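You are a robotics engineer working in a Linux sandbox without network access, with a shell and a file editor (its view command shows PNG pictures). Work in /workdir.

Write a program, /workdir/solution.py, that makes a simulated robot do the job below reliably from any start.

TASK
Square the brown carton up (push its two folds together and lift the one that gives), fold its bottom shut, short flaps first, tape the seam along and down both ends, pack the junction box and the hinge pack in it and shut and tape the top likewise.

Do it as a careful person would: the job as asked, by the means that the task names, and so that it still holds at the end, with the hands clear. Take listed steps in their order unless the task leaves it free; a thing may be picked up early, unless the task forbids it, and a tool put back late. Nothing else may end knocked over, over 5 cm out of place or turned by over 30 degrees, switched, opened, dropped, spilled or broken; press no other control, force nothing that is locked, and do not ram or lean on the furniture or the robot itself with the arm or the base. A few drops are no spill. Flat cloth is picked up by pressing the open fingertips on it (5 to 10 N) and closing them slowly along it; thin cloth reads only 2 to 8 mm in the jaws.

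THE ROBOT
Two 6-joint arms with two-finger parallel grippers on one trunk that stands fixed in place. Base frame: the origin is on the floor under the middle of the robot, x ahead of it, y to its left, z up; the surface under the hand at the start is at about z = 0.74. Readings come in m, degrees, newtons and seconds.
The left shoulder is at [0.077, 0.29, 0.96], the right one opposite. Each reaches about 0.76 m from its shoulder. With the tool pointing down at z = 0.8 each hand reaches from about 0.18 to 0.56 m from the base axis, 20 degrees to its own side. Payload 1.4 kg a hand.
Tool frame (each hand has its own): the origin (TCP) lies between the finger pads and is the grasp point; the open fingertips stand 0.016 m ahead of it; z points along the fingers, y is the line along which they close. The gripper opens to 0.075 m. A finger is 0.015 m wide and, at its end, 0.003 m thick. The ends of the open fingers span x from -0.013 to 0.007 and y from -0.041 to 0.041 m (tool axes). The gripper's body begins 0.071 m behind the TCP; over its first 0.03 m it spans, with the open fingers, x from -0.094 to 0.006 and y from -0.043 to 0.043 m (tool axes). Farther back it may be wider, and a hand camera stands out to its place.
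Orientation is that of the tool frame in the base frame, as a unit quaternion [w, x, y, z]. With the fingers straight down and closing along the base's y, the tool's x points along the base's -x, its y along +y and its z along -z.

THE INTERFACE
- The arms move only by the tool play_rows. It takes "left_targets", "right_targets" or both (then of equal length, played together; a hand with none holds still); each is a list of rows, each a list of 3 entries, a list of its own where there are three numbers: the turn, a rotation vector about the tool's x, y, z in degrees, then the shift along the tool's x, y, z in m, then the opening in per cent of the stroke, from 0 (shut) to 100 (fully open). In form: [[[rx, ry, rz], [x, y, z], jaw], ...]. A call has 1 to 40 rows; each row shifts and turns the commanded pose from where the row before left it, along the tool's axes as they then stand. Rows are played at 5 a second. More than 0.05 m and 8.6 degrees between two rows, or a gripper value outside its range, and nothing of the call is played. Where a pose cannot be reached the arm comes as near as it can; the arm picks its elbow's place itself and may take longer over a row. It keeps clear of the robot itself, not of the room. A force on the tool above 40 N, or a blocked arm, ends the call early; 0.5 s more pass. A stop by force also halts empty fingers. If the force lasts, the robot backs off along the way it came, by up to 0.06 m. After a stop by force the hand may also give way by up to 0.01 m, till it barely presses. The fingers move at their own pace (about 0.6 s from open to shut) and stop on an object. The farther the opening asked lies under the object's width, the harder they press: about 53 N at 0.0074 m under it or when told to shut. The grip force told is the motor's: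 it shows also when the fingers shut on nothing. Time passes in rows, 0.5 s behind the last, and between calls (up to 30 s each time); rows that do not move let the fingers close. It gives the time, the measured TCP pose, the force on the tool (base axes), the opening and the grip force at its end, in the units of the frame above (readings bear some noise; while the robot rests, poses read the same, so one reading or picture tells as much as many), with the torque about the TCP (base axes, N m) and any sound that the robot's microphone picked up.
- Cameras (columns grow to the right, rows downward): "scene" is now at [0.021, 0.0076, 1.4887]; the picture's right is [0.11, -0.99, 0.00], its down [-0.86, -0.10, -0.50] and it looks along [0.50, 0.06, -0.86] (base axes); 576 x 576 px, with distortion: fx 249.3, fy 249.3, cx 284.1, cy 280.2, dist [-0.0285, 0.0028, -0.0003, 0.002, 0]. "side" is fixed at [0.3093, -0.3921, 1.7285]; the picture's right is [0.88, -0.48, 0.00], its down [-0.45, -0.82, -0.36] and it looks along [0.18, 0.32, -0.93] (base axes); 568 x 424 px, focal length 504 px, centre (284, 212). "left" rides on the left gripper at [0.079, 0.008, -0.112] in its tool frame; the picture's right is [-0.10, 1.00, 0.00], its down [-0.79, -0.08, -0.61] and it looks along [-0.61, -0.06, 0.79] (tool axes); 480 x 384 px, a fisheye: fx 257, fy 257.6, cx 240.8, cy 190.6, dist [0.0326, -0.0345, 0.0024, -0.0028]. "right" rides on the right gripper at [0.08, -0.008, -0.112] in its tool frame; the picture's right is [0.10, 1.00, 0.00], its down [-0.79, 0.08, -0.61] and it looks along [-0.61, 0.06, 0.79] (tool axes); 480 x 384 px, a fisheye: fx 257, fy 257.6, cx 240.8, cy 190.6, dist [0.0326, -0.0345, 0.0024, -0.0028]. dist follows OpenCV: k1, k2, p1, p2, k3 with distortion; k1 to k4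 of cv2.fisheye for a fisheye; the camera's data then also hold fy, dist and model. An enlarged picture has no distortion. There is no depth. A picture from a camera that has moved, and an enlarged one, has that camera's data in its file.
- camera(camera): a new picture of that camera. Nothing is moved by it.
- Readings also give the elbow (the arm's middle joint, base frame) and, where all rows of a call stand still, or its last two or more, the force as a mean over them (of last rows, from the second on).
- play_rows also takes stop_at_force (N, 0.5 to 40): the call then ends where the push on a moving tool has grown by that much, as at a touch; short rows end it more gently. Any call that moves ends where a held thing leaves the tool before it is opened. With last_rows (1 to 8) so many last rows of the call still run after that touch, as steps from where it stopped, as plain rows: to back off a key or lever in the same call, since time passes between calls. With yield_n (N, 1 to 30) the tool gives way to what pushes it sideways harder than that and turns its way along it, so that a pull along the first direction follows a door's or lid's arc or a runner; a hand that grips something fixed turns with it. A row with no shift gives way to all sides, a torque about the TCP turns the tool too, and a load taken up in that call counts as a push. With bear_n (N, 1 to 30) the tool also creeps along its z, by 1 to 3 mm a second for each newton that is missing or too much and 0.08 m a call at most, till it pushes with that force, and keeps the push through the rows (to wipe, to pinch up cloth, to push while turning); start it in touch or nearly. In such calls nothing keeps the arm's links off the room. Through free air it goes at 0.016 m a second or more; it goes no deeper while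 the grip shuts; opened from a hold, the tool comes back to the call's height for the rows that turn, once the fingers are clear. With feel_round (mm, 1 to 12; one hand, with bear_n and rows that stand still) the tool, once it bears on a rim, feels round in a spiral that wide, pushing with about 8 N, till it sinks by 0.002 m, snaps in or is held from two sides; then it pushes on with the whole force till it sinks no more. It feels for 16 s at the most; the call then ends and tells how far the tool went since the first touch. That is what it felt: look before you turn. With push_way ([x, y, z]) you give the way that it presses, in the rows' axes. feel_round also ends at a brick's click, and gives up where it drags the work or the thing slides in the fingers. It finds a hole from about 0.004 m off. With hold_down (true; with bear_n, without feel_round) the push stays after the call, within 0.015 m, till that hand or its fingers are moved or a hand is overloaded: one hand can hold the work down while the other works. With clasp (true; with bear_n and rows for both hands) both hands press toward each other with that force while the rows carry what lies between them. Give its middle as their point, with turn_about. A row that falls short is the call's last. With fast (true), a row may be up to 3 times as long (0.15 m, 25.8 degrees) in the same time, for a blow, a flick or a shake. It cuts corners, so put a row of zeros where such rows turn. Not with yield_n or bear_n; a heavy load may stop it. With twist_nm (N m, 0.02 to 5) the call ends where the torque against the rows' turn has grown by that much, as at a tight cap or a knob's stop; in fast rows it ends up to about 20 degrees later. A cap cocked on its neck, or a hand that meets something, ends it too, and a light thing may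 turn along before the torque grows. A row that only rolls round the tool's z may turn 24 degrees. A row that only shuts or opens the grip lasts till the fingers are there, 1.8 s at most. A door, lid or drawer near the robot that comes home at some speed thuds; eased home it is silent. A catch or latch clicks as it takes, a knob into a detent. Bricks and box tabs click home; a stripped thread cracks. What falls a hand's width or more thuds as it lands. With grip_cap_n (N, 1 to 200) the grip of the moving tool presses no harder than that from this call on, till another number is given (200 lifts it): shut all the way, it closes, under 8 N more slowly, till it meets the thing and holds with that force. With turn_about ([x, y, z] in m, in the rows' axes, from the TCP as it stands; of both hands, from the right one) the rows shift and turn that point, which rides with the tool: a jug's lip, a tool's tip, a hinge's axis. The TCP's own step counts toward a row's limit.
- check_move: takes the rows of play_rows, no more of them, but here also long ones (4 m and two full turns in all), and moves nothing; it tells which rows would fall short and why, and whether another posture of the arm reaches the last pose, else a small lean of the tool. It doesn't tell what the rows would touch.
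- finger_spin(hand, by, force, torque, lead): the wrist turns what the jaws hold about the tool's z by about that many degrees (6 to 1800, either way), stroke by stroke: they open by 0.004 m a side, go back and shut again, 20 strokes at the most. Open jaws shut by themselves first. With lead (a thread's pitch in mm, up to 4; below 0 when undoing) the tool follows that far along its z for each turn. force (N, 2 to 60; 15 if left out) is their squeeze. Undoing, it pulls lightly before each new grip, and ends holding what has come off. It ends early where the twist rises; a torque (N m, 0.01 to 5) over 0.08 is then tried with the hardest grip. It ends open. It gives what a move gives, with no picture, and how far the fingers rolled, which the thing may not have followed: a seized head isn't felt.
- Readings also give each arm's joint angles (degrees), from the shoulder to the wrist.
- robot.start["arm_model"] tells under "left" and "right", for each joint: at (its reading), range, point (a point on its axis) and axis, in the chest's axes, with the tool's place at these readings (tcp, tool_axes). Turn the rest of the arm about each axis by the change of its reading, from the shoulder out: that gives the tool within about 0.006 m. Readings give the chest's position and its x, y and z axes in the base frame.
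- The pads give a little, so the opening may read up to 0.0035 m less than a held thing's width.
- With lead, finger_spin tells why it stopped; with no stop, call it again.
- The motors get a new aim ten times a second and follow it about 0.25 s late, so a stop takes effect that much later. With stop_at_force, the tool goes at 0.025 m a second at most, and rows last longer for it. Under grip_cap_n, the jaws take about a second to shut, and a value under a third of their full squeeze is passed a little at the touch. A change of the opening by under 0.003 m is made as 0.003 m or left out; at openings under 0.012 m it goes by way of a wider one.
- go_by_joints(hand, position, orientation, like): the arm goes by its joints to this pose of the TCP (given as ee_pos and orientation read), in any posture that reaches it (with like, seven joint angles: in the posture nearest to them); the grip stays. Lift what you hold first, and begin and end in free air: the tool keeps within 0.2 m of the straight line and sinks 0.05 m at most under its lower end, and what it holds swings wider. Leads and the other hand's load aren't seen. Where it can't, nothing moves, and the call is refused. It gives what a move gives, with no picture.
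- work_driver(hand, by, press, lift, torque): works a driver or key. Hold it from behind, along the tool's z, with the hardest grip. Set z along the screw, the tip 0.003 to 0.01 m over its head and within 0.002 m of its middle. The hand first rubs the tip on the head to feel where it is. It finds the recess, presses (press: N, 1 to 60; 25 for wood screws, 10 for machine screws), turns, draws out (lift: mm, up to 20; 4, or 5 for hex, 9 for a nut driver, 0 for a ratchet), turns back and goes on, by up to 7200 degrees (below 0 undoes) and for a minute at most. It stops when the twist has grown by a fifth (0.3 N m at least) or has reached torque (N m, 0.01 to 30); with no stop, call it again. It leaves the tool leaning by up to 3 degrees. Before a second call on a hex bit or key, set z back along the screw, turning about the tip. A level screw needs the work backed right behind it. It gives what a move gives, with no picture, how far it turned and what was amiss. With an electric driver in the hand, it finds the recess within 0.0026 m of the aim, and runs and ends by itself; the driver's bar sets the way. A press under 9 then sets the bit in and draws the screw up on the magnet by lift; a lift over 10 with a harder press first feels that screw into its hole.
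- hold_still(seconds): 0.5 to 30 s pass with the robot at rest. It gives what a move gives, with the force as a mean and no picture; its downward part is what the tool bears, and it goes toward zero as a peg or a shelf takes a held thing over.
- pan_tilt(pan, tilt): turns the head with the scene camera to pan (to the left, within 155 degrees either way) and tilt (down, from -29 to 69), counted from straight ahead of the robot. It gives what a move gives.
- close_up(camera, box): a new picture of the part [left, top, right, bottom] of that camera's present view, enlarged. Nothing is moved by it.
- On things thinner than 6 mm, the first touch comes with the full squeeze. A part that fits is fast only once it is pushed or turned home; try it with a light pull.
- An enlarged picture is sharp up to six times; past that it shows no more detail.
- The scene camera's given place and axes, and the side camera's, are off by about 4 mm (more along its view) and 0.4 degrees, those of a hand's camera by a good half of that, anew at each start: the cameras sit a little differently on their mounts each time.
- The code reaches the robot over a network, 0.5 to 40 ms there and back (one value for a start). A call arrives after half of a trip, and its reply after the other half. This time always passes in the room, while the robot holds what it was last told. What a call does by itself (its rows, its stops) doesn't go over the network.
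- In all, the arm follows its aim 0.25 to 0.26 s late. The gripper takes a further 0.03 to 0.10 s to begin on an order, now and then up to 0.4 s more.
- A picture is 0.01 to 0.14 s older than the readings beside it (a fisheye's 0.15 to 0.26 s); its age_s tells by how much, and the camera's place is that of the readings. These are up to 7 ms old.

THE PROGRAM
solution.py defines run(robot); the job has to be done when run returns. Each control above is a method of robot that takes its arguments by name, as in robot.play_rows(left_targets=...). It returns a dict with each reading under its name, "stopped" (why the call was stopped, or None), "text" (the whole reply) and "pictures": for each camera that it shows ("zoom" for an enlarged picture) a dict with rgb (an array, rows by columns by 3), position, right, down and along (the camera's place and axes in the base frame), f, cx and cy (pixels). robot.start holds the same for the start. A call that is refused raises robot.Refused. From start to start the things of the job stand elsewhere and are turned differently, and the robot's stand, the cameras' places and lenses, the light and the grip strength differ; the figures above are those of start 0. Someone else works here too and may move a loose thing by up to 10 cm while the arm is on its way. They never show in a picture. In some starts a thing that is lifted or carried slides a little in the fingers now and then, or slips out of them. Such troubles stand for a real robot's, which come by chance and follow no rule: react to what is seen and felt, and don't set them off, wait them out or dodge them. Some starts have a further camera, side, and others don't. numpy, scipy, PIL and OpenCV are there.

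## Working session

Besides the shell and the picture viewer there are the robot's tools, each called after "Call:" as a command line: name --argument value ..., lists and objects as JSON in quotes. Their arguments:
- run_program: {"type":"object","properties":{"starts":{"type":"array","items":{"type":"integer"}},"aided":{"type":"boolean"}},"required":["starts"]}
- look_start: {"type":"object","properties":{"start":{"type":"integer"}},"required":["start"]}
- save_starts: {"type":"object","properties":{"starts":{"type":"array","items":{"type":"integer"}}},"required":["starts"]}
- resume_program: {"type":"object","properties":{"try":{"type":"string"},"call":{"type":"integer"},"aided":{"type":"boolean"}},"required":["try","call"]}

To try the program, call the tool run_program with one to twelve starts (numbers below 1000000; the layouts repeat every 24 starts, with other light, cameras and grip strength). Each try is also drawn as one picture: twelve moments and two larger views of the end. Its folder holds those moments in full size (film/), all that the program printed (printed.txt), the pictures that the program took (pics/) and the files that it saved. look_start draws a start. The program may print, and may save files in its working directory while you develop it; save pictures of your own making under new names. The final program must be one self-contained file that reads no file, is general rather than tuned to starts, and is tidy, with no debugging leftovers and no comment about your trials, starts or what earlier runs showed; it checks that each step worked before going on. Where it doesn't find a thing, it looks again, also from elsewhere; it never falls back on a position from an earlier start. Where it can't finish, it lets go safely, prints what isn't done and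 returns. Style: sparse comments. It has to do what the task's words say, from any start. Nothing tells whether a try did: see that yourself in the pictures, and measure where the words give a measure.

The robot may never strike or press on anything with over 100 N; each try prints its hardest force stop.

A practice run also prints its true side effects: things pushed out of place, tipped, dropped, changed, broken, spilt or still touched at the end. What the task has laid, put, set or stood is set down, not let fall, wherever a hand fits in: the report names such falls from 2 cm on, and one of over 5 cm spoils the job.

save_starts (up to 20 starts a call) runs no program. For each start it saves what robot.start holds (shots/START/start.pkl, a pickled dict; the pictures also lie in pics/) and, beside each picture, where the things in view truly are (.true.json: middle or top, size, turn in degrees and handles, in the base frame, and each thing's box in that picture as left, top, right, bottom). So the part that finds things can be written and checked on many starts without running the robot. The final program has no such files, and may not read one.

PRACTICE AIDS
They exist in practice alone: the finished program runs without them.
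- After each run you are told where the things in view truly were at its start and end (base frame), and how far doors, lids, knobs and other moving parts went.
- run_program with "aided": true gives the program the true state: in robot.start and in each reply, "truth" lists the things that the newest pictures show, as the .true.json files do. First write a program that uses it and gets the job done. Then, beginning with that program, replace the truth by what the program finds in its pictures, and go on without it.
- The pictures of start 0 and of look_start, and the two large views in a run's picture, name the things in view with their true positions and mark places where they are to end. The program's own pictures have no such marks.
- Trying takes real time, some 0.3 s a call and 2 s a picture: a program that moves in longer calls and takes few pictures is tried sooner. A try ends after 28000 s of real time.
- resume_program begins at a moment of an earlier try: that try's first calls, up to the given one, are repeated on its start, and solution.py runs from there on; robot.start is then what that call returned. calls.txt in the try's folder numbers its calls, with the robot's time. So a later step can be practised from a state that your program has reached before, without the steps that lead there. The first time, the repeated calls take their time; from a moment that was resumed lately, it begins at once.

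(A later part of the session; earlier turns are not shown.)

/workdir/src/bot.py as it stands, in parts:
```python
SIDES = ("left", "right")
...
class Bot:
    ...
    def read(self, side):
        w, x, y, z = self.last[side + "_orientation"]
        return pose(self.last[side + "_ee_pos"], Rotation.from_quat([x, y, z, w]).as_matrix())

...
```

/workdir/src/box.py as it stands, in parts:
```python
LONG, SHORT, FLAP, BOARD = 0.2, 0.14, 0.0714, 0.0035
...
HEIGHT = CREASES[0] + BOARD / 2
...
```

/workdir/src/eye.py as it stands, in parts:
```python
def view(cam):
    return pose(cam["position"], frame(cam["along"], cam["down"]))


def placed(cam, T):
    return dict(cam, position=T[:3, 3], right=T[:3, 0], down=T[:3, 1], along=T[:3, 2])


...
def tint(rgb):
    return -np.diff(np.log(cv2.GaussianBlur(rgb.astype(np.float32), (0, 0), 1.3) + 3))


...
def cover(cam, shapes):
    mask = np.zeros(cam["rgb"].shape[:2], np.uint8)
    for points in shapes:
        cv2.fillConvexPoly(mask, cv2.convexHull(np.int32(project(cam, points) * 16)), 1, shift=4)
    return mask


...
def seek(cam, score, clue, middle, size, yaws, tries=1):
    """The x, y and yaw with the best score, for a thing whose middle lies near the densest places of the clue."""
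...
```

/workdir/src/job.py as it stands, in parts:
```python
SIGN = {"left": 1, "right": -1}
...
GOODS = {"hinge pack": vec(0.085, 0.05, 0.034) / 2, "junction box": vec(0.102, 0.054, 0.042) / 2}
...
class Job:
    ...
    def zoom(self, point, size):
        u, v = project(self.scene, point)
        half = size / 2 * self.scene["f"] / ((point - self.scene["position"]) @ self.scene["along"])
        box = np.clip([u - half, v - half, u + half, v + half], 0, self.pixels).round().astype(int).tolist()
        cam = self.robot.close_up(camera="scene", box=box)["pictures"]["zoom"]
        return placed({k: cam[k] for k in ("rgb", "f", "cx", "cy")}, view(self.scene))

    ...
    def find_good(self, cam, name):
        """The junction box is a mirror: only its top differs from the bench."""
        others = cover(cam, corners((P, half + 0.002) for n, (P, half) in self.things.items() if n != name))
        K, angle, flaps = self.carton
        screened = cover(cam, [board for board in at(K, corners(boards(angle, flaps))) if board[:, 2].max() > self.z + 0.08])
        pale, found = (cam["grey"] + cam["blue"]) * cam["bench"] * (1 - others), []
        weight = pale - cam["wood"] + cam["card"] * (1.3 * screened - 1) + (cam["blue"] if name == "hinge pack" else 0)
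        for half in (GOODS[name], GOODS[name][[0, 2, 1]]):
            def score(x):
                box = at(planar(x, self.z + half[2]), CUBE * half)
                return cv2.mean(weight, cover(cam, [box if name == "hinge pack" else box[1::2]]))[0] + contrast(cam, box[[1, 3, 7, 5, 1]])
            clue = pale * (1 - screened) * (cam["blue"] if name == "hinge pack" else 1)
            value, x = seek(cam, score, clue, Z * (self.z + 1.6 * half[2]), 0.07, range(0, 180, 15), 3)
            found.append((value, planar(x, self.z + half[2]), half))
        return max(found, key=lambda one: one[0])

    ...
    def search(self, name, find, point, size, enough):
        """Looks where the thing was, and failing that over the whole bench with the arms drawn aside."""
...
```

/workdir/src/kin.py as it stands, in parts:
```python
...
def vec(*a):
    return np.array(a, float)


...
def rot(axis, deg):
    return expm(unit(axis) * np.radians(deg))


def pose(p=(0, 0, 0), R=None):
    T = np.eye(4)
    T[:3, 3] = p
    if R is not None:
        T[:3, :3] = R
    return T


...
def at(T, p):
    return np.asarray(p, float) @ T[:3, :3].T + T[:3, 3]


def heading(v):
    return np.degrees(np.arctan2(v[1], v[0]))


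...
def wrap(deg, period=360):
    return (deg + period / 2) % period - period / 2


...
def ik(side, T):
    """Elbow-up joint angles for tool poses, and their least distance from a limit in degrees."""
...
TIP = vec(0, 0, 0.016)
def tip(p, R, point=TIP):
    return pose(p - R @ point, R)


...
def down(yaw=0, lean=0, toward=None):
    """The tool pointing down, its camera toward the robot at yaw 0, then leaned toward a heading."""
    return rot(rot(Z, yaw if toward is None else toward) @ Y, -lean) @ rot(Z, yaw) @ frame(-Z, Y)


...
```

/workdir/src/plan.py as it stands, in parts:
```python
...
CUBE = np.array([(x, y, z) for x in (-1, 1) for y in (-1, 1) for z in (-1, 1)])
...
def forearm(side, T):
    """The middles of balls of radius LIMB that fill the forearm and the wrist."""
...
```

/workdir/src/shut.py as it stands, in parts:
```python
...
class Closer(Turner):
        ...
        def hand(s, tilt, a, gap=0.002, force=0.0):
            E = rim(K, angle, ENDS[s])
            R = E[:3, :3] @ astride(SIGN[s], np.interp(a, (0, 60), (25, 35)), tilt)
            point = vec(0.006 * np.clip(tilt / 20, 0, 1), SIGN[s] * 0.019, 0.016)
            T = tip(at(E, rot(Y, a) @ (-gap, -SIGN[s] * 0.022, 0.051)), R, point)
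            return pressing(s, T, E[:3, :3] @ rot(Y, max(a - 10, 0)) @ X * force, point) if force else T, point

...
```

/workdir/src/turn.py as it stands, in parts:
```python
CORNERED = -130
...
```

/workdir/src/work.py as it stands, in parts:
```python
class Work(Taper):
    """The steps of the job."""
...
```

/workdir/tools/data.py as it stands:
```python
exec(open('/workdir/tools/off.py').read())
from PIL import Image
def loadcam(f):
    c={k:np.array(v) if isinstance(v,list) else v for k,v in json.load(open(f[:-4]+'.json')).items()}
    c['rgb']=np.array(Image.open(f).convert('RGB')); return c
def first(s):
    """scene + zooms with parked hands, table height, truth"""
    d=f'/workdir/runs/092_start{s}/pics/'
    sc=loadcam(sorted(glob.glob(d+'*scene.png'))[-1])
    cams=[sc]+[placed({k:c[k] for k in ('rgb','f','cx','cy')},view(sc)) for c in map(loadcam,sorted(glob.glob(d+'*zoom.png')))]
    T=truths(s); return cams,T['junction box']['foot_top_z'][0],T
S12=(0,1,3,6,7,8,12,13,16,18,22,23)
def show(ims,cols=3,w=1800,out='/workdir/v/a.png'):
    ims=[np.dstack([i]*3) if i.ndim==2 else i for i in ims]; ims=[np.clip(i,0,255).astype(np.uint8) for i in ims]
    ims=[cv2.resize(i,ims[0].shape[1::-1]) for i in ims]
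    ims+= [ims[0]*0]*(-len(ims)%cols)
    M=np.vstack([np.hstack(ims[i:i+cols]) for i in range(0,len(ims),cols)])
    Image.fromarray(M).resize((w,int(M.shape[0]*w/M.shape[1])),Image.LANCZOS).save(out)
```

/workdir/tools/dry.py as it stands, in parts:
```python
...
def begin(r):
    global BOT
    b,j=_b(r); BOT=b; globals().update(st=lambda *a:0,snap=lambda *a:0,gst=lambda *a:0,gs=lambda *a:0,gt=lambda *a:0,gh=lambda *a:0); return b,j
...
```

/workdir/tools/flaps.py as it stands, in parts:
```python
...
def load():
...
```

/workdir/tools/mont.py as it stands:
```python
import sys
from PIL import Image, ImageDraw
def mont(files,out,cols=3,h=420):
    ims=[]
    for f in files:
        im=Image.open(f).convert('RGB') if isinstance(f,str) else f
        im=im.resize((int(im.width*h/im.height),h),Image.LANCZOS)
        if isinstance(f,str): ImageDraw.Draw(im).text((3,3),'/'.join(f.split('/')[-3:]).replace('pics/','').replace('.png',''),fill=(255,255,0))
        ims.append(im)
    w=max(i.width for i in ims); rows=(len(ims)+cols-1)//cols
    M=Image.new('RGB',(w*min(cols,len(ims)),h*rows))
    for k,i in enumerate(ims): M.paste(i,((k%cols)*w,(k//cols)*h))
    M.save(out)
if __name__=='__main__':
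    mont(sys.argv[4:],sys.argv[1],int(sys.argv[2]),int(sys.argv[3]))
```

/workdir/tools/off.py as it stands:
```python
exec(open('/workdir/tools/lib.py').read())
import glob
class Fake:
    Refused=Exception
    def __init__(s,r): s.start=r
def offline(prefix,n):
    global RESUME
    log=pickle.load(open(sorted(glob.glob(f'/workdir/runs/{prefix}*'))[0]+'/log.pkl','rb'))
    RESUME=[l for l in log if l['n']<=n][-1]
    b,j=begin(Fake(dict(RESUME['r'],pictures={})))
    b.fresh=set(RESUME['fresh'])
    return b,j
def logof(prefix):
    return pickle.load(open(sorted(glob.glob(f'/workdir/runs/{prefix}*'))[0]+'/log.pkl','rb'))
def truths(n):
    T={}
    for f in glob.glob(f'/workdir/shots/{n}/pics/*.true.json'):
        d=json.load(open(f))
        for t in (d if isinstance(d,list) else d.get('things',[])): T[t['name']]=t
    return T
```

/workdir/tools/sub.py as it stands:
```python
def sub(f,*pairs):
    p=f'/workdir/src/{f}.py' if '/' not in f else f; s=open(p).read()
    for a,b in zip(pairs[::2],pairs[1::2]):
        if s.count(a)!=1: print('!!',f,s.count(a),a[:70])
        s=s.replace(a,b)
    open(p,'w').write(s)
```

View /workdir/v/a.png

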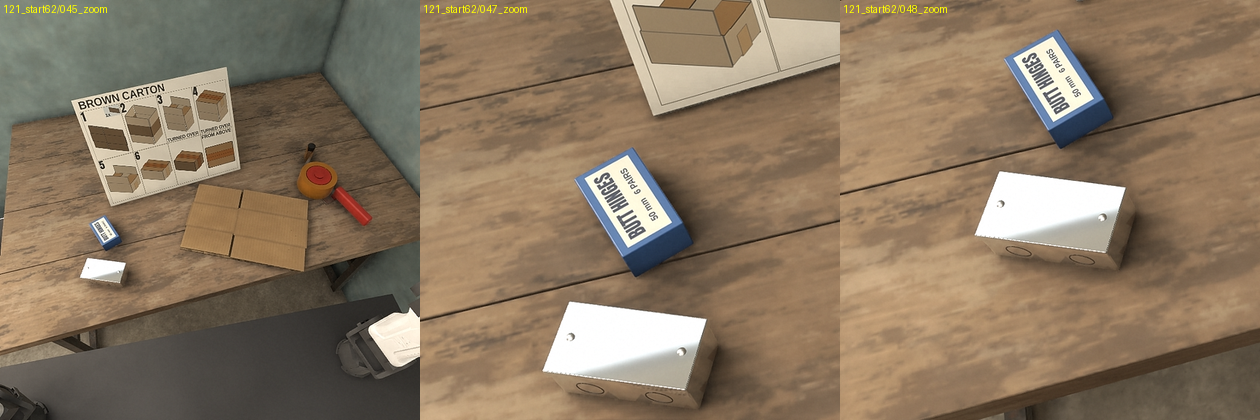

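```bash
cd /workdir && cat > tools/goods.py <<'E'
exec(open('/workdir/tools/data.py').read())
import sys
def look(j,f):
    c=loadcam(f); j.zoom=lambda *a: placed({k:c[k] for k in ('rgb','f','cx','cy')},view(j.scene)); return Work.look(j,0,0)
def cases(pat='1[12][0-9]'):
    seen=set()
    for d in sorted(glob.glob(f'/workdir/runs/{pat}_start*'))[::-1]:
        m=re.search(r'start(\d+)$',d)
        if not m or m[1] in seen: continue
        try: L=pickle.load(open(d+'/log.pkl','rb'))
        except Exception: continue
        e=[e for e in L if e['job'] and 'gun_place' in e['job'] and e['n']<50 and e['truth']]
        if not e: continue
        seen.add(m[1]); global RESUME; RESUME=e[0]
        b,j=begin(Fake(dict(RESUME['r'],pictures={})))
        b.last=[x for x in L if x['n']<38][-1]['r']
        yield m[1],b,j,[f for f in sorted(glob.glob(d+'/pics/0[3-5]*zoom.png'))]
if __name__=='__main__' and sys.argv[1]=='tint':
  for n,b,j,fs in cases():
    cam=look(j,fs[0]); t=(tint(cam['rgb'])-j.wood).sum(-1); out=[]
    for name in GOODS:
        T=b.truth[name]; P=pose(vec(*T['centre'])+(0.005,0,-0.005),rot(Z,T['yaw']))
        v=t[cover(cam,[at(P,CUBE*GOODS[name])])>0]; out.append(np.percentile(v,(2,20,40)).round(1))
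    print(n,j.wood.sum().round(2),*out,end=' | ')
E
python3 tools/goods.py tint | sed -E 's/ +/ /g'
```

```text
71 0.39 [-0.9 -0.6 -0.5] [-0.4 -0.4 -0.4] | 70 0.38 [-0.9 -0.5 -0.4] [-0.4 -0.4 -0.3] | 69 0.3 [-0.8 -0.6 -0.4] [-0.4 -0.4 -0.3] | 68 0.41 [-1. -0.7 -0.5] [-0.4 -0.4 -0.4] | 67 0.34 [-1.1 -0.7 -0.5] [-0.4 -0.3 -0.3] | 65 0.34 [-1.2 -0.7 -0.5] [-0.3 -0.3 -0.3] | 64 0.56 [-1. -0.7 -0.5] [-0.4 -0.3 -0.2] | 63 0.42 [-1. -0.7 -0.5] [-0.6 -0.4 -0.4] | 62 0.46 [-1.2 -0.8 -0.5] [-0.5 -0.5 -0.5] | 61 0.27 [-1. -0.5 -0.4] [-0.3 -0.3 -0.3] | 55 0.38 [-0.6 -0.5 -0.4] [-0.4 -0.3 -0.3] | 47 0.29 [-0.8 -0.5 -0.4] [-0.3 -0.3 -0.3] | 46 0.51 [-1. -0.7 -0.5] [-0.4 -0.4 -0.4] | 45 0.38 [-0.9 -0.6 -0.5] [-0.4 -0.4 -0.3] | 44 0.36 [-0.9 -0.6 -0.5] [-0.4 -0.4 -0.4] | 43 0.43 [-1.2 -0.7 -0.5] [-0.4 -0.4 -0.4] | 41 0.45 [-1.1 -0.7 -0.6] [-0.4 -0.4 -0.4] | 39 0.32 [-0.7 -0.4 -0.4] [-0.4 -0.3 -0.3] | 38 0.46 [-1.1 -0.8 -0.6] [-0.4 -0.4 -0.4] | 37 0.31 [-1. -0.7 -0.5] [-0.4 -0.4 -0.3] | 29 0.39 [-1.1 -0.7 -0.5] [-0.4 -0.4 -0.4] | 28 0.37 [-0.9 -0.5 -0.4] [-0.4 -0.4 -0.4] | 26 0.42 [-1.1 -0.7 -0.5] [-0.4 -0.4 -0.4] | 9 0.43 [-0.7 -0.5 -0.4] [-0.4 -0.4 -0.4] | 7 0.38 [-0.6 -0.5 -0.4] [-0.4 -0.4 -0.3] | 5 0.37 [-1.2 -0.7 -0.5] [-0.4 -0.4 -0.4] | 4 0.26 [-0.9 -0.5 -0.4] [-0.4 -0.3 -0.3] | 2 0.42 [-1. -0.6 -0.4] [-0.4 -0.4 -0.4] | 12 0.34 [-0.5 -0.4 -0.3] [-0.3 -0.3 -0.3] | 11 0.31 [-0.9 -0.5 -0.4] [-0.3 -0.3 -0.3] | 10 0.39 [-1.1 -0.7 -0.6] [-0.4 -0.4 -0.4] | 8 0.36 [-0.9 -0.6 -0.5] [-0.4 -0.4 -0.4] | 6 0.35 [-0.7 -0.5 -0.4] [-0.3 -0.3 -0.3] | 18 0.5 [-0.8 -0.6 -0.5] [-0.5 -0.3 -0.3] | 16 0.34 [-0.9 -0.6 -0.5] [-0.4 -0.3 -0.2] | 1 0.31 [-1.1 -0.7 -0.5] [-0.3 -0.3 -0.3] | 0 0.23 [-0.8 -0.6 -0.4] [-0.3 -0.3 -0.3] | 
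```

```bash
cd /workdir && python3 - <<'E'
exec(open('/workdir/tools/sub.py').read())
sub('/workdir/src/job.py','''        weight = pale - cam["wood"] + cam["card"] * (1.3 * screened - 1) + (cam["blue"] if name == "hinge pack" else 0)
''','''        blue, printed = cam["blue"] * (cam["shade"][..., :2].sum(-1) < -0.09), name == "hinge pack"
        weight = pale - cam["wood"] + cam["card"] * (1.3 * screened - 1) + blue * (1 if printed else -1)
''','box if name == "hinge pack" else','box if printed else','''            clue = pale * (1 - screened) * (cam["blue"] if name == "hinge pack" else 1)
            value, x = seek(cam, score, clue,''','''            value, x = seek(cam, score, pale * (1 - screened) * (1 + 20 * blue * printed),''')
E
cat > /tmp/a.py <<'E'
import sys; sys.argv+=['x']
exec(open('/workdir/tools/goods.py').read())
for k,(n,b,j,fs) in enumerate(cases()):
    if k%2!=int(sys.argv[1]): continue
    cam=look(j,fs[0]); out=[]; true={}
    for name in GOODS:
        T=b.truth[name]; true[name]=pose(vec(*T['centre'])+(0.005,0,-0.005),rot(Z,T['yaw'])),GOODS[name]+0.008
    for name in GOODS:
        for hide in list(GOODS)[::-1]:
            j.things={'x':true[hide]}; out.append(round(j.find_good(cam,name)[0],1))
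    j.things={}; P=j.find_good(cam,'hinge pack')[1]
    print(n,*out,'' if np.linalg.norm((P-true['hinge pack'][0])[:2,3])<0.015 else 'BAD',end=' | ')
E
python3 /tmp/a.py 0 > /tmp/o0 & python3 /tmp/a.py 1; wait; cat /tmp/o0;  sed -n 122,137p runs/121_start70/out.txt | cut -c1-130
```

```text
70 2.2 1.5 1.4 1.8  | 68 2.4 1.5 1.5 1.9  | 65 2.4 1.5 1.5 1.8  | 63 2.2 1.5 1.3 1.9  | 61 2.2 1.6 1.6 1.8  | 47 2.0 1.4 1.5 1.6  | 45 2.4 1.6 1.3 1.9  | 43 2.4 1.6 1.6 1.9  | 39 1.9 1.5 1.5 1.7  | 37 2.4 1.6 1.4 1.9  | 28 2.2 1.4 1.6 1.7  | 9 1.9 1.4 1.6 1.5 BAD | 5 2.4 1.6 1.6 1.9  | 2 2.1 1.6 1.6 1.9  | 11 2.1 1.5 1.6 1.7  | 8 2.2 1.4 1.4 1.8  | 18 2.1 1.7 1.4 1.9  | 1 2.5 1.2 1.5 1.8  | 71 2.3 1.6 1.3 1.9  | 69 2.3 1.6 1.3 1.9  | 67 2.5 1.5 1.5 1.9  | 64 2.2 1.2 1.7 1.8  | 62 2.4 1.5 1.6 1.9  | 55 2.1 1.3 1.4 1.8  | 46 2.2 1.7 1.6 1.9  | 44 2.4 1.5 1.5 1.7  | 41 2.4 1.5 1.5 1.9  | 38 2.5 1.5 1.5 1.9  | 29 2.4 1.6 1.6 1.9  | 26 2.2 1.7 1.6 1.9  | 7 2.1 1.4 1.3 1.8  | 4 2.1 1.3 1.6 1.4  | 12 1.3 1.5 1.5 1.7 BAD | 10 2.5 1.4 1.5 1.9  | 6 2.2 1.5 1.3 1.7  | 16 2.3 1.3 1.4 1.8  | 0 2.3 1.6 1.3 1.9  | 265 ready L129,-14,42 F0,1,1 o0 R-126,-18,-45 F0,0,1 o0
266 turned -106 K512,-53,853 ypr79,0,-90 a89 L135,-19,54 F-4,-1,1 o0 R-128,-17,-2 F0,1,-3 o0
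<carton 0.87> [267] see [ 0.517 -0.052] -100 err [ 5 1 -3] [0 0 0] a 91/91 f [90 90 90 90]/[90 90 90 90]
!r-14 268 ready L127,-13,82 F-3,1,1 o75 R-133,1,-29 F5,0,0 o75
!r-5 !r-7 !r-10 269 clamped K543,-38,853 ypr97,0,-90 a89 L93,-17,35 F-5,5,1 o75 R-107,-9,44 F-6,-4,-2 o75
!r-9 !r-8 270 moved K545,-25,853 ypr100,0,-90 a89 L96,-15,73 F3,2,0 o75 R-103,-14,76 F6,-3,-1 o75
271 centred -108 [ 0.475  -0.04    0.7323] L153,-14,100 F3,-1,-2 o75 R-164,-16,49 F-7,1,-1 o75
<carton 0.86> [272] see [ 0.551 -0.023] -80 err [ 6 2 -3] [0 0 0] a 91/91 f [90 90 90 90]/[90 90 90 90]
273 ready L129,-18,-46 F-2,1,0 o36 R-126,-18,33 F1,-1,1 o0
274 turned -106 K547,-28,853 ypr73,0,-90 a89 L137,-18,-38 F-6,0,0 o0 R-124,-18,34 F4,0,0 o0
<carton 0.93> [275] see [ 0.553 -0.027] -106 err [ 5 1 -3] [0 0 0] a 90/91 f [90 90 90 90]/[90 90 90 90]
!r-6 276 ready L121,-14,86 F-3,1,0 o75 R-142,1,-35 F-4,0,1 o75
277 clamped K598,-14,853 ypr97,0,-90 a89 L94,-15,54 F-4,4,0 o75 R-105,-8,72 F-7,-3,0 o75
278 moved K598,-16,853 ypr100,0,-90 a89 L85,-22,130 F4,-1,1 o75 R-95,-17,129 F7,-2,0 o75
279 centred -108 [ 0.475  -0.04    0.7323] L153,-15,154 F2,-1,-1 o75 R-165,-16,101 F-6,1,0 o75
!! moved carton
```

```bash
cd /workdir && python3 tools/mont.py v/a.png 4 380 $(ls runs/119_start12/pics/0[34]*zoom.png | sed -n '1p;3p') $(ls runs/121_start55/pics/0[34]*zoom.png | sed -n '3p') $(ls runs/119_start9/pics/0[34]*zoom.png | sed -n '3p'); head -2 runs/121_start70/out.txt; grep -A1 -h calib runs/12[01]*/out.txt runs/119*/out.txt | tr -d '\n' | sed -E 's/calib/\n/g; s/ +/ /g' | sed -E 's/.*z 0\.[0-9]+//; s/spot.*//; s/array|[(), ]+/ /g; s/ +/ /g' | tr '\n' ';'
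```

```text
calib [300, 268, 238, 284, 79, 47, 106, 77, 230, 264, 197, 139, 105, 114, 157, 114, 213, 208, 27, 36] [1.8 1. ] z 0.7323 [array([ 0.4, -0.1, -0.9, -3.1, -0.4, -0.8]), array([-0.7, -0.2, -0.2,  0.5, -2.4, -1.7])]
!! moved tape gun
; [ [ 0.5 -0.2 -0.9 2. 0.4 -6. ] [ 0.3 -0.2 0.1 -2.1 1. 3.3] ]; [ [ 1.1 -0.1 -0.9 2.7 0.6 0.1] [-0.1 -0.2 -0.3 -1.8 -1.4 -1.9] ]; [ [ 0.5 0.2 -1. -3.1 1.6 -1.7] [-0.3 -0.1 -0.4 -1.6 0.3 -4.5] ]; [ [ 0.2 0.2 -1.2 -1.5 -0.8 -0.3] [-0.2 0. -0.3 -2.1 -0.2 -1.4] ]; [ [ 0.1 0.1 -0.9 0.9 -0.7 0.8] [ 0.1 -0.2 0.1 -0.8 -0. -0.8] ]; [ [ 0.6 -0.3 -0.5 3. 0.9 -2.8] [-0.1 -0.3 0.1 3.4 0.4 0.7] ]; [ [-0. -0.3 -0.3 2.9 -2. 3.8] [-0.1 -0.4 -0. 1. -0.6 1.1] ]; [ [-0. -0.4 -0.5 2.1 0.2 -4.5] [-0.3 -0. -0.5 3. -0.2 0.7] ]; [ [ 0.4 -0.4 -0.4 1.1 -0.1 -2.1] [ 0. -0.3 -0.4 -0.6 -1. -4.6] ]; [ [ 0.2 0.1 -0.9 -2.1 -0.2 2. ] [-0.8 -0. -0.1 0.2 -2. 2.3] ]; [ [ 0.2 0.1 -1.2 -2.6 -0.4 -0.8] [-0.8 -0.2 -0.6 0.9 -2.5 -1.1] ]; [ [ 0.3 -0.2 -0.7 3. -0.9 1.4] [ 0.1 -0.2 -0.5 0.9 -0.5 -2. ] ]; [ [ 1.1 -0. -0.9 0.6 1.3 2.1] [-0.1 -0.1 0.1 -5.1 -0.4 -0.3] ]; [ [ 0.1 0.1 -1.3 -1.3 -0.8 -0.1] [ 0. -0.1 -0.4 -1.9 -0.3 -1.3] ]; [ [ 0.4 -0.7 -0.4 1.1 -0.6 0.7] [ 0.4 -0.4 0.3 -0.8 -0.1 -0.9] ]!! moved hinge pack--; [ [ 0.7 -0.5 -0.5 3.3 1. -2.8] [-0.1 -0.4 0.2 3.4 0.3 0.7] ]; [ [-0.1 -0.5 -0.2 0.1 -2.3 3.7] [-0. -0.3 0.3 1.2 0.9 -0.6] ]; [ [ 0. -0.4 -0.3 2.9 -2.1 3.6] [ 0.1 -0.4 -0.1 1.1 -0.7 0.9] ]; [ [ 0.2 -0.4 -0.7 2.3 0.2 -4.5] [-0.1 -0.1 -0.6 3. -0.2 0.8] ]; [ [ 0.3 -0.3 -0.6 1.1 -0. -2. ] [-0.1 -0.1 -0.5 -0.7 -1. -5. ] ]; [ [ 0.3 0. -0.9 -2. -0.4 1.7] [-0.6 -0. -0.3 0.4 -2. 2.4] ]; [ [ 0.4 -0.1 -0.9 -3.1 -0.4 -0.8] [-0.7 -0.2 -0.2 0.5 -2.4 -1.7] ]!! moved tape gun--; [ [ 0.6 -0. -0.6 2.8 -0.9 1.2] [ 0.3 -0.1 -0.8 1.2 -0.6 -2.1] ]; [ [ 0.3 0.1 -1.1 0. -1.4 0.4] [ 0.2 -0.2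 -0.4 -2. 1. 0.2] ]; [ [ 0.4 -0.4 -0.4 -1.1 -0.6 -1.3] [ 0.3 -0.2 -0.2 -0.6 0.9 -2.9] ]; [ [-0.1 0. -0.8 -3. -0.7 0.3] [-0.6 -0.3 -0.6 2.9 -0.3 1.3] ]; [ [ 0.5 -0.1 -1. 1.8 0.4 -6.1] [ 0.3 0.2 0.1 -2.4 0.9 3.2] ]; [ [ 1.2 -0.3 -0.9 2.9 0.8 0. ] [-0.1 -0.2 -0.2 -1.7 -1.4 -1.9] ]<junction box 1.46> ; [ [ 0.7 -0. -1. -2.9 1.6 -1.5] [-0.3 0. -0.3 -1.8 0.3 -4.3] ]; [ [ 1.4 -0.3 -0.7 0.7 1.6 2.4] [ 0.2 -0.2 -0.1 -5. -0.3 -0.1] ]; [ [ 0.5 -0.2 -1.2 1.3 -0.6 0.8] [ 0.4 -0.3 -0.3 -1.8 0.6 0.8] ]
```

View /workdir/v/a.png

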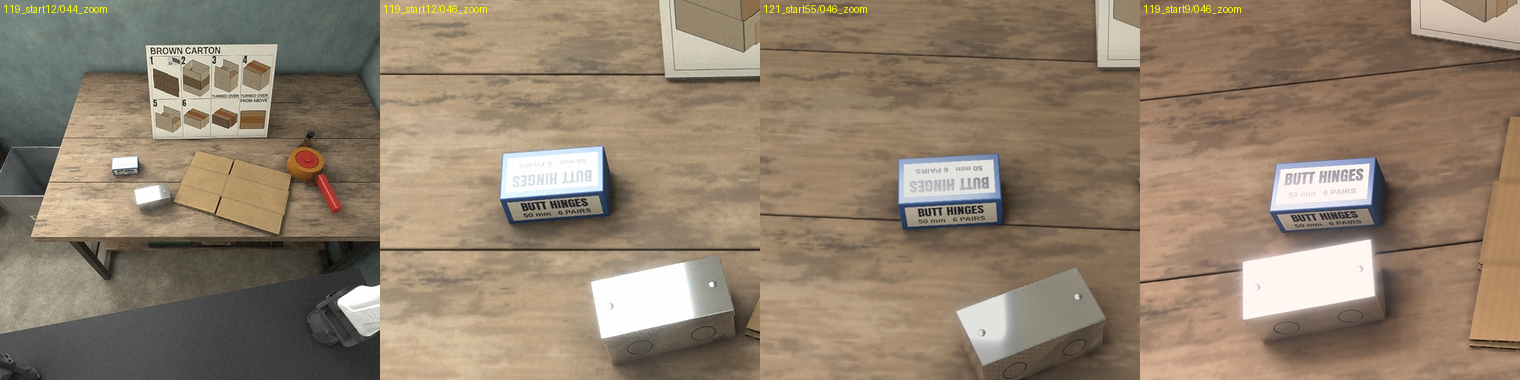

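```bash
cd /workdir && python3 - <<'E'
exec(open('/workdir/tools/sub.py').read())
sub('/workdir/src/job.py','(1 + 20 * blue * printed)','(blue if printed else 1)')
E
cat > /tmp/a.py <<'E'
exec(open('/workdir/tools/data.py').read())
for n in (265,266,268,269,276,277,293):
    b,j=offline('121_start70',n)
    s='right'; print(n,at(b.cmd[s],TIP).round(3),((at(b.hand(s),TIP)-at(b.cmd[s],TIP))*1000).round(),ik(s,b.cmd[s])[1].round(),np.degrees(ik(s,b.cmd[s])[0]).round(),np.degrees(ik(s,b.sent[s])[0]).round(),np.degrees(ik(s,b.read(s))[0]).round())
print(j.leaflet[0][:3,3])
E
python3 /tmp/a.py; sed -n '/^def ik/,/^def droop/p' src/kin.py | head -50; grep -n 'LOW\b.*=' src/kin.py
```

```text
265 [ 0.428 -0.167  0.872] [-1. -2. -1.] 28.0 [ -2.  14.  47. -14. -62. -50.] [ -1.  13.  49. -15. -59. -48.] [ -2.  12.  48. -12. -60. -49.]
266 [ 0.489 -0.179  0.872] [ 1.  0. -2.] 27.0 [ -4.  25.  31.  -6. -63. -53.] [ -3.  22.  32.  -5. -62. -52.] [ -3.  23.  32.  -6. -60. -51.]
268 [ 0.512 -0.191  0.855] [ 4.  2. -3.] 1.0 [  -0.   59.  -41.   88.  -48. -115.] [   1.   56.  -38.   87.  -45. -114.] [   1.   58.  -39.   87.  -46. -113.]
269 [ 0.51  -0.139  0.865] [  3. -11.  -3.] 1.0 [   6.   60.  -45.   88.  -52. -109.] [   6.   60.  -44.   87.  -50. -106.] [   5.   58.  -42.   87.  -47. -106.]
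276 [ 0.534 -0.174  0.854] [ 7.  0. -3.] 1.0 [   1.   64.  -50.   88.  -51. -106.] [   2.   64.  -50.   87.  -47. -106.] [   2.   64.  -51.   88.  -48. -105.]
277 [ 0.532 -0.117  0.864] [ 6. -9. -3.] 1.0 [  7.  67. -57.  88. -53. -99.] [  8.  67. -56.  87. -52. -97.] [  7.  66. -57.  88. -49. -97.]
293 [ 0.537 -0.172  0.848] [ 5.  1. -1.] 1.0 [   2.   66.  -52.   88.  -51. -106.] [   2.   66.  -52.   87.  -48. -105.] [   2.   65.  -51.   87.  -48. -104.]
[ 0.7695 -0.4097  0.8605]
def ik(side, T):
    """Elbow-up joint angles for tool poses, and their least distance from a limit in degrees."""
    w = T[..., :3, 3] - T[..., :3, :3] @ TCP - BASE[side]
    yaw = np.arctan2(w[..., 1], w[..., 0])
    R, c, s = T[..., :3, :3] @ FLANGE.T, np.cos(yaw)[..., None], np.sin(yaw)[..., None]
    ahead, aside = c * R[..., 0, :] + s * R[..., 1, :], c * R[..., 1, :] - s * R[..., 0, :]
    pitch = (np.arctan2(-R[..., 2, 0], ahead[..., 0]) + np.pi / 2) % (2 * np.pi) - np.pi / 2
    swing = -np.arcsin(np.clip(aside[..., 0], -1, 1))
    roll = np.arctan2(-aside[..., 2], aside[..., 1])
    r = np.hypot(w[..., 0], w[..., 1]) - 0.02 - WRIST * np.cos(pitch)
    h = w[..., 2] + WRIST * np.sin(pitch)
    d = np.hypot(r, h)
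    elbow = np.arccos(np.clip((np.minimum(d, REACH) ** 2 - UPPER ** 2 - FORE ** 2) / (2 * UPPER * FORE), -1, 1))
    q2 = np.arctan2(r, h) - np.arctan2(FORE * np.sin(elbow), UPPER + FORE * np.cos(elbow))
    q3 = elbow + FORE_BEND - np.pi / 2
    q = np.stack([yaw, q2, q3, pitch - q2 - q3, swing, roll], -1)
    off_trunk = np.maximum(BASE[side][0] + (r + 0.02) * np.cos(yaw) - 0.2, h - 0.02)
    return q, np.minimum(np.degrees(np.minimum(q - SLIP[side] - LOW, HIGH + SLIP[side] - q)).min(-1), np.minimum(REACH - d, off_trunk) * 500)


STIFF = vec(75, 75, 75, 9, 9, 9)
TIP = vec(0, 0, 0.016)


def tip(p, R, point=TIP):
    return pose(p - R @ point, R)


def levers(side, q, point):
    points, axes, T = chain(side, q)
    return np.cross(axes, at(T, point) - points)


def pressing(side, T, force, point=TIP):
    """The command that makes the soft joints exert `force` at a tool point while the tool stays at T."""
    q = ik(side, T)[0]
    return fk(side, q + levers(side, q, point) @ force / STIFF)


def droop(q):
14:LOW = np.radians([-148, -88, -64, -88, -88, -118])
```

```bash
cd /workdir && cat > /tmp/a.py <<'E'
exec(open('/workdir/tools/data.py').read())
for s in SIDES:
  print(s)
  for x in (0.42,0.47,0.52,0.57,0.62):
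    row=[]
    for y in (-0.14,-0.04,0.06):
      r=[]
      for slant in (-24,-10,5,20,32):
        C=pose((x,y,0.85),rot(Z,CORNERED+slant+180*(s=='left')))
        inward = heading(C[:3, 0]) - 135
        off = np.clip(wrap(-SIGN[s] * 65 - inward), -16, 16)
        ps = [at(C, (LONG / 2 + BOARD, SHORT / 2 + BOARD, HEIGHT - 0.028-dz)) + rot(Z, inward - off) @ X * 0.0375 - rot(Z, inward) @ X * (gap + 0.004) for gap in (0,0.06) for dz in (0,0.07)]
        ok=[roll for roll in range(0,45,3) if min(ik(s,tip(p,rot(rot(Z,inward+off)@X,SIGN[s]*roll)@down(inward + off, 52)))[1] for p in ps)>5]
        r.append(ok[0] if ok else 99)
      row.append(' '.join(f'{v:2}' for v in r))
    print(x,' | '.join(row))
E
python3 /tmp/a.py
```

```text
left
0.42  0  0  0  0  0 |  0  0  0  0  0 |  0  0  0  0  0
0.47  0  0  0  0  0 |  0  0  0  0  0 |  0  0  0  0  0
0.52  9  0  0  0  0 |  6  0  0  0  0 |  9  0  0  0  0
0.57 24  3  0  0  0 | 18  0  0  0  0 | 21  0  0  0  0
0.62 36 21  3  0  0 | 33 12  0  0  0 | 36 12  0  0  0
right
0.42  0  0  0 99 99 |  0  0  0  0 99 |  0  0  0  0  3
0.47  0  0  0 99 99 |  0  0  0  0 99 |  0  0  0  0 12
0.52  0  0  0 99 99 |  0  0  0  9 99 |  0  0  0  6 27
0.57  0  0  6 99 99 |  0  0  0 21 99 |  0  0  0 18 39
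0.62  0  0 18 99 99 |  0  0  9 36 99 |  0  0  9 33 99
```

```bash
cd /workdir && grep -n -A40 'DONE pack' runs/121_start69/out.txt | tail -0; tail -14 runs/121_start69/out.txt | cut -c1-420; python3 tools/mont.py v/a.png 3 420 $(ls runs/121_start69/pics/*zoom.png | tail -5 | sed -n '1p;2p;5p')
```

```text
gun 41.0
466 handle R467,-44,-102 F0,0,1 o22
swung 0.97
472 lifted K 387 -23 -106 roller 548 -25 -370 hat 64 89 49 F 0 0 -6 
473 beside K 387 -23 -106 roller 180 -62 -13 hat 68 37 89 F 0 -1 -4 
474 over K 387 -23 -106 roller -1 38 -8 hat 69 36 88 F -1 -1 -4 
(9 12 -9 | 7 -13 5)<11,-18>(7 12 -10 | 4 -4 5)*rip <-1,1>(-12 11 0 | -1 -3 -5)<1,1>(-13 12 -2 | -1 -5 -5)*rip <1,1>(1 11 0 | -2 -2 -3)<-0,1>(13 12 1 | -1 -3 -1)*rip <-0,-0>(26 11 3 | -1 -3 2)*rip <-1,-0>(41 10 4 | -1 -4 1)*rip <-0,-1>(59 10 -1 | 3 -6 0)*rip <-1,-2>(71 11 -2 | 1 -6 -1)*rip <-0,-1>(84 11 -3 | 1 -6 -3)(99 11 -4 | 3 -6 -5)(98 21 -4 | 3 5 -5)(125 9 6 | 0 -5 3)(124 -23 10 | -2 0 9)(119 -19 2 | -3 3 2)(119 
!! recover row 1 (row 1: the arm would me
*snap right hand out of reach, approached as far as the arm can: row 4 (row 4: joint 4 at its end (1 is at the shoulder); short by 0.008 m and 0.0 degrees) !! stopped row 4 (row 4: joint 4 at its end (1 is at the shoulder); short by 0.008 m and 0.0 degrees)
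*thud !r-6 !r-11 !r-16 [527] see [ 0.395 -0.006] -107 err [ 5 1 -5] [0 0 0] a 89/89 f [90 90 90 90]/[90 90 90 90]
!! again tape gun 0.0
!! moved tape gun
HALT the tape gun is not to be seen
[540] see [ 0.395 -0.006] -107 err [ 5 1 -5] [0 0 0] a 89/89 f [90 90 90 90]/[90 90 90 90]
```

View /workdir/v/a.png

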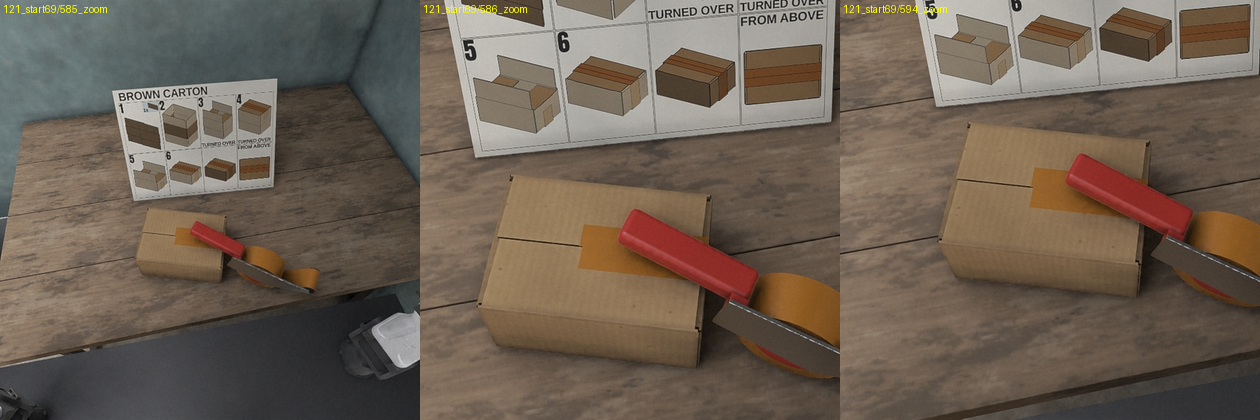

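```bash
cd /workdir && grep spot runs/121_start69/out.txt; sed -n '/DONE pack/,$p' runs/121_start69/out.txt | grep -E 'see|centred' | sed -E 's/err .* a / a /; s/ +/ /g' | cut -c1-62 | head -12 | tr '\n' ';'; cat > /tmp/a.py <<'E'
exec(open('/workdir/tools/data.py').read())
L=logof('121_start69')
for i,e in enumerate(L):
    if 'out of reach' in e['r']['text']:
        print([l for l in e['r']['text'].split('\n') if 'reach' in l])
        for f in L[i-2:i+4]:
            s='right'; C=np.array(f['cmd'][s]); print(f['n'],C[:3,3].round(3),ik(s,np.array(f['sent'][s]))[1].round(),f['r']['right_joint angles'],f['r']['right_elbow'],f['r']['left_ee_pos'],f['r']['left_elbow'], forearm(s,C)[[3,4,5]].round(2).tolist())
E
python3 /tmp/a.py | head -8
```

```text
spot [ 0.39   -0.03    0.7415] [ 0.425  -0.04    0.7415]
<carton 0.89> [404] see [ 0.431 -0.028] -54 a 88/89 f [0 0 0 0;<carton 0.88> [407] see [ 0.394 -0.021] -107 a 88/89 f [0 0 0 ;<carton 0.93> [423] see [ 0.394 -0.021] -107 a 89/89 f [ 0 55 ;<carton 0.91> [433] see [ 0.393 -0.023] -107 a 89/89 f [ 0 90 ;<carton 0.88> [441] see [ 0.391 -0.022] -106 a 88/89 f [ 32 90;<carton 0.87> [442] see [ 0.391 -0.022] -106 a 89/89 f [ 30 90;[452] see [ 0.392 -0.02 ] -105 a 89/89 f [30 90 63 90]/[31 89 ;[460] see [ 0.392 -0.022] -106 a 88/89 f [90 90 90 90]/[90 90 ;*thud !r-6 !r-11 !r-16 [527] see [ 0.395 -0.006] -107 a 89/89 ;HALT the tape gun is not to be seen;[540] see [ 0.395 -0.006] -107 a 89/89 f [90 90 90 90]/[90 90 ;["right hand out of reach, approached as far as the arm can: row 1 (row 1: the arm would meet the robot's body; short by 0.012 m and 5.0 degrees)"]
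512 [ 0.264 -0.262  0.968] 17.0 [-37.9, -41.7, 0.0, 156.1, 27.4, 38.0, 20.3] [-0.0631, -0.2041, 1.157] [0.3908, 0.0137, 0.8436] [0.1782, 0.232, 1.1969] [[0.14, -0.36, 1.1], [0.17, -0.38, 1.04], [0.2, -0.41, 1.07]]
513 [ 0.264 -0.262  0.961] 16.0 [-37.9, -41.6, 0.0, 157.6, 24.5, 37.9, 21.4] [-0.0629, -0.2049, 1.1568] [0.3908, 0.0137, 0.8436] [0.1782, 0.232, 1.1969] [[0.14, -0.36, 1.09], [0.17, -0.38, 1.03], [0.2, -0.41, 1.06]]
514 [ 0.275 -0.289  0.945] 16.0 [-37.9, -41.0, 0.0, 157.7, 24.2, 37.9, 21.2] [-0.061, -0.206, 1.1591] [0.3908, 0.0137, 0.8436] [0.1782, 0.232, 1.1969] [[0.13, -0.36, 1.09], [0.17, -0.39, 1.04], [0.2, -0.41, 1.06]]
515 [ 0.275 -0.289  0.945] 16.0 [-37.9, -41.0, 0.0, 157.7, 24.2, 37.9, 21.2] [-0.061, -0.206, 1.1591] [0.3951, 0.0085, 0.8507] [0.1769, 0.233, 1.1981] [[0.13, -0.36, 1.09], [0.17, -0.39, 1.04], [0.2, -0.41, 1.06]]
517 [ 0.278 -0.289  1.012] 32.0 [-41.0, -40.5, 0.0, 143.1, 45.2, 27.4, 19.2] [-0.054, -0.201, 1.1611] [0.3953, 0.0084, 0.8511] [0.1769, 0.233, 1.1981] [[0.14, -0.36, 1.16], [0.17, -0.39, 1.1], [0.2, -0.41, 1.13]]
518 [ 0.458 -0.539  0.989] 42.0 [-48.3, -24.6, 0.0, 106.7, 84.2, 25.5, -1.2] [0.0, -0.233, 1.2001] [0.3953, 0.0084, 0.8511] [0.1769, 0.233, 1.1981] [[0.26, -0.44, 1.09], [0.32, -0.48, 1.07], [0.33, -0.48, 1.12]]
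['right hand out of reach, approached as far as the arm can: row 4 (row 4: joint 4 at its end (1 is at the shoulder); short by 0.008 m and 0.0 degrees)']
```

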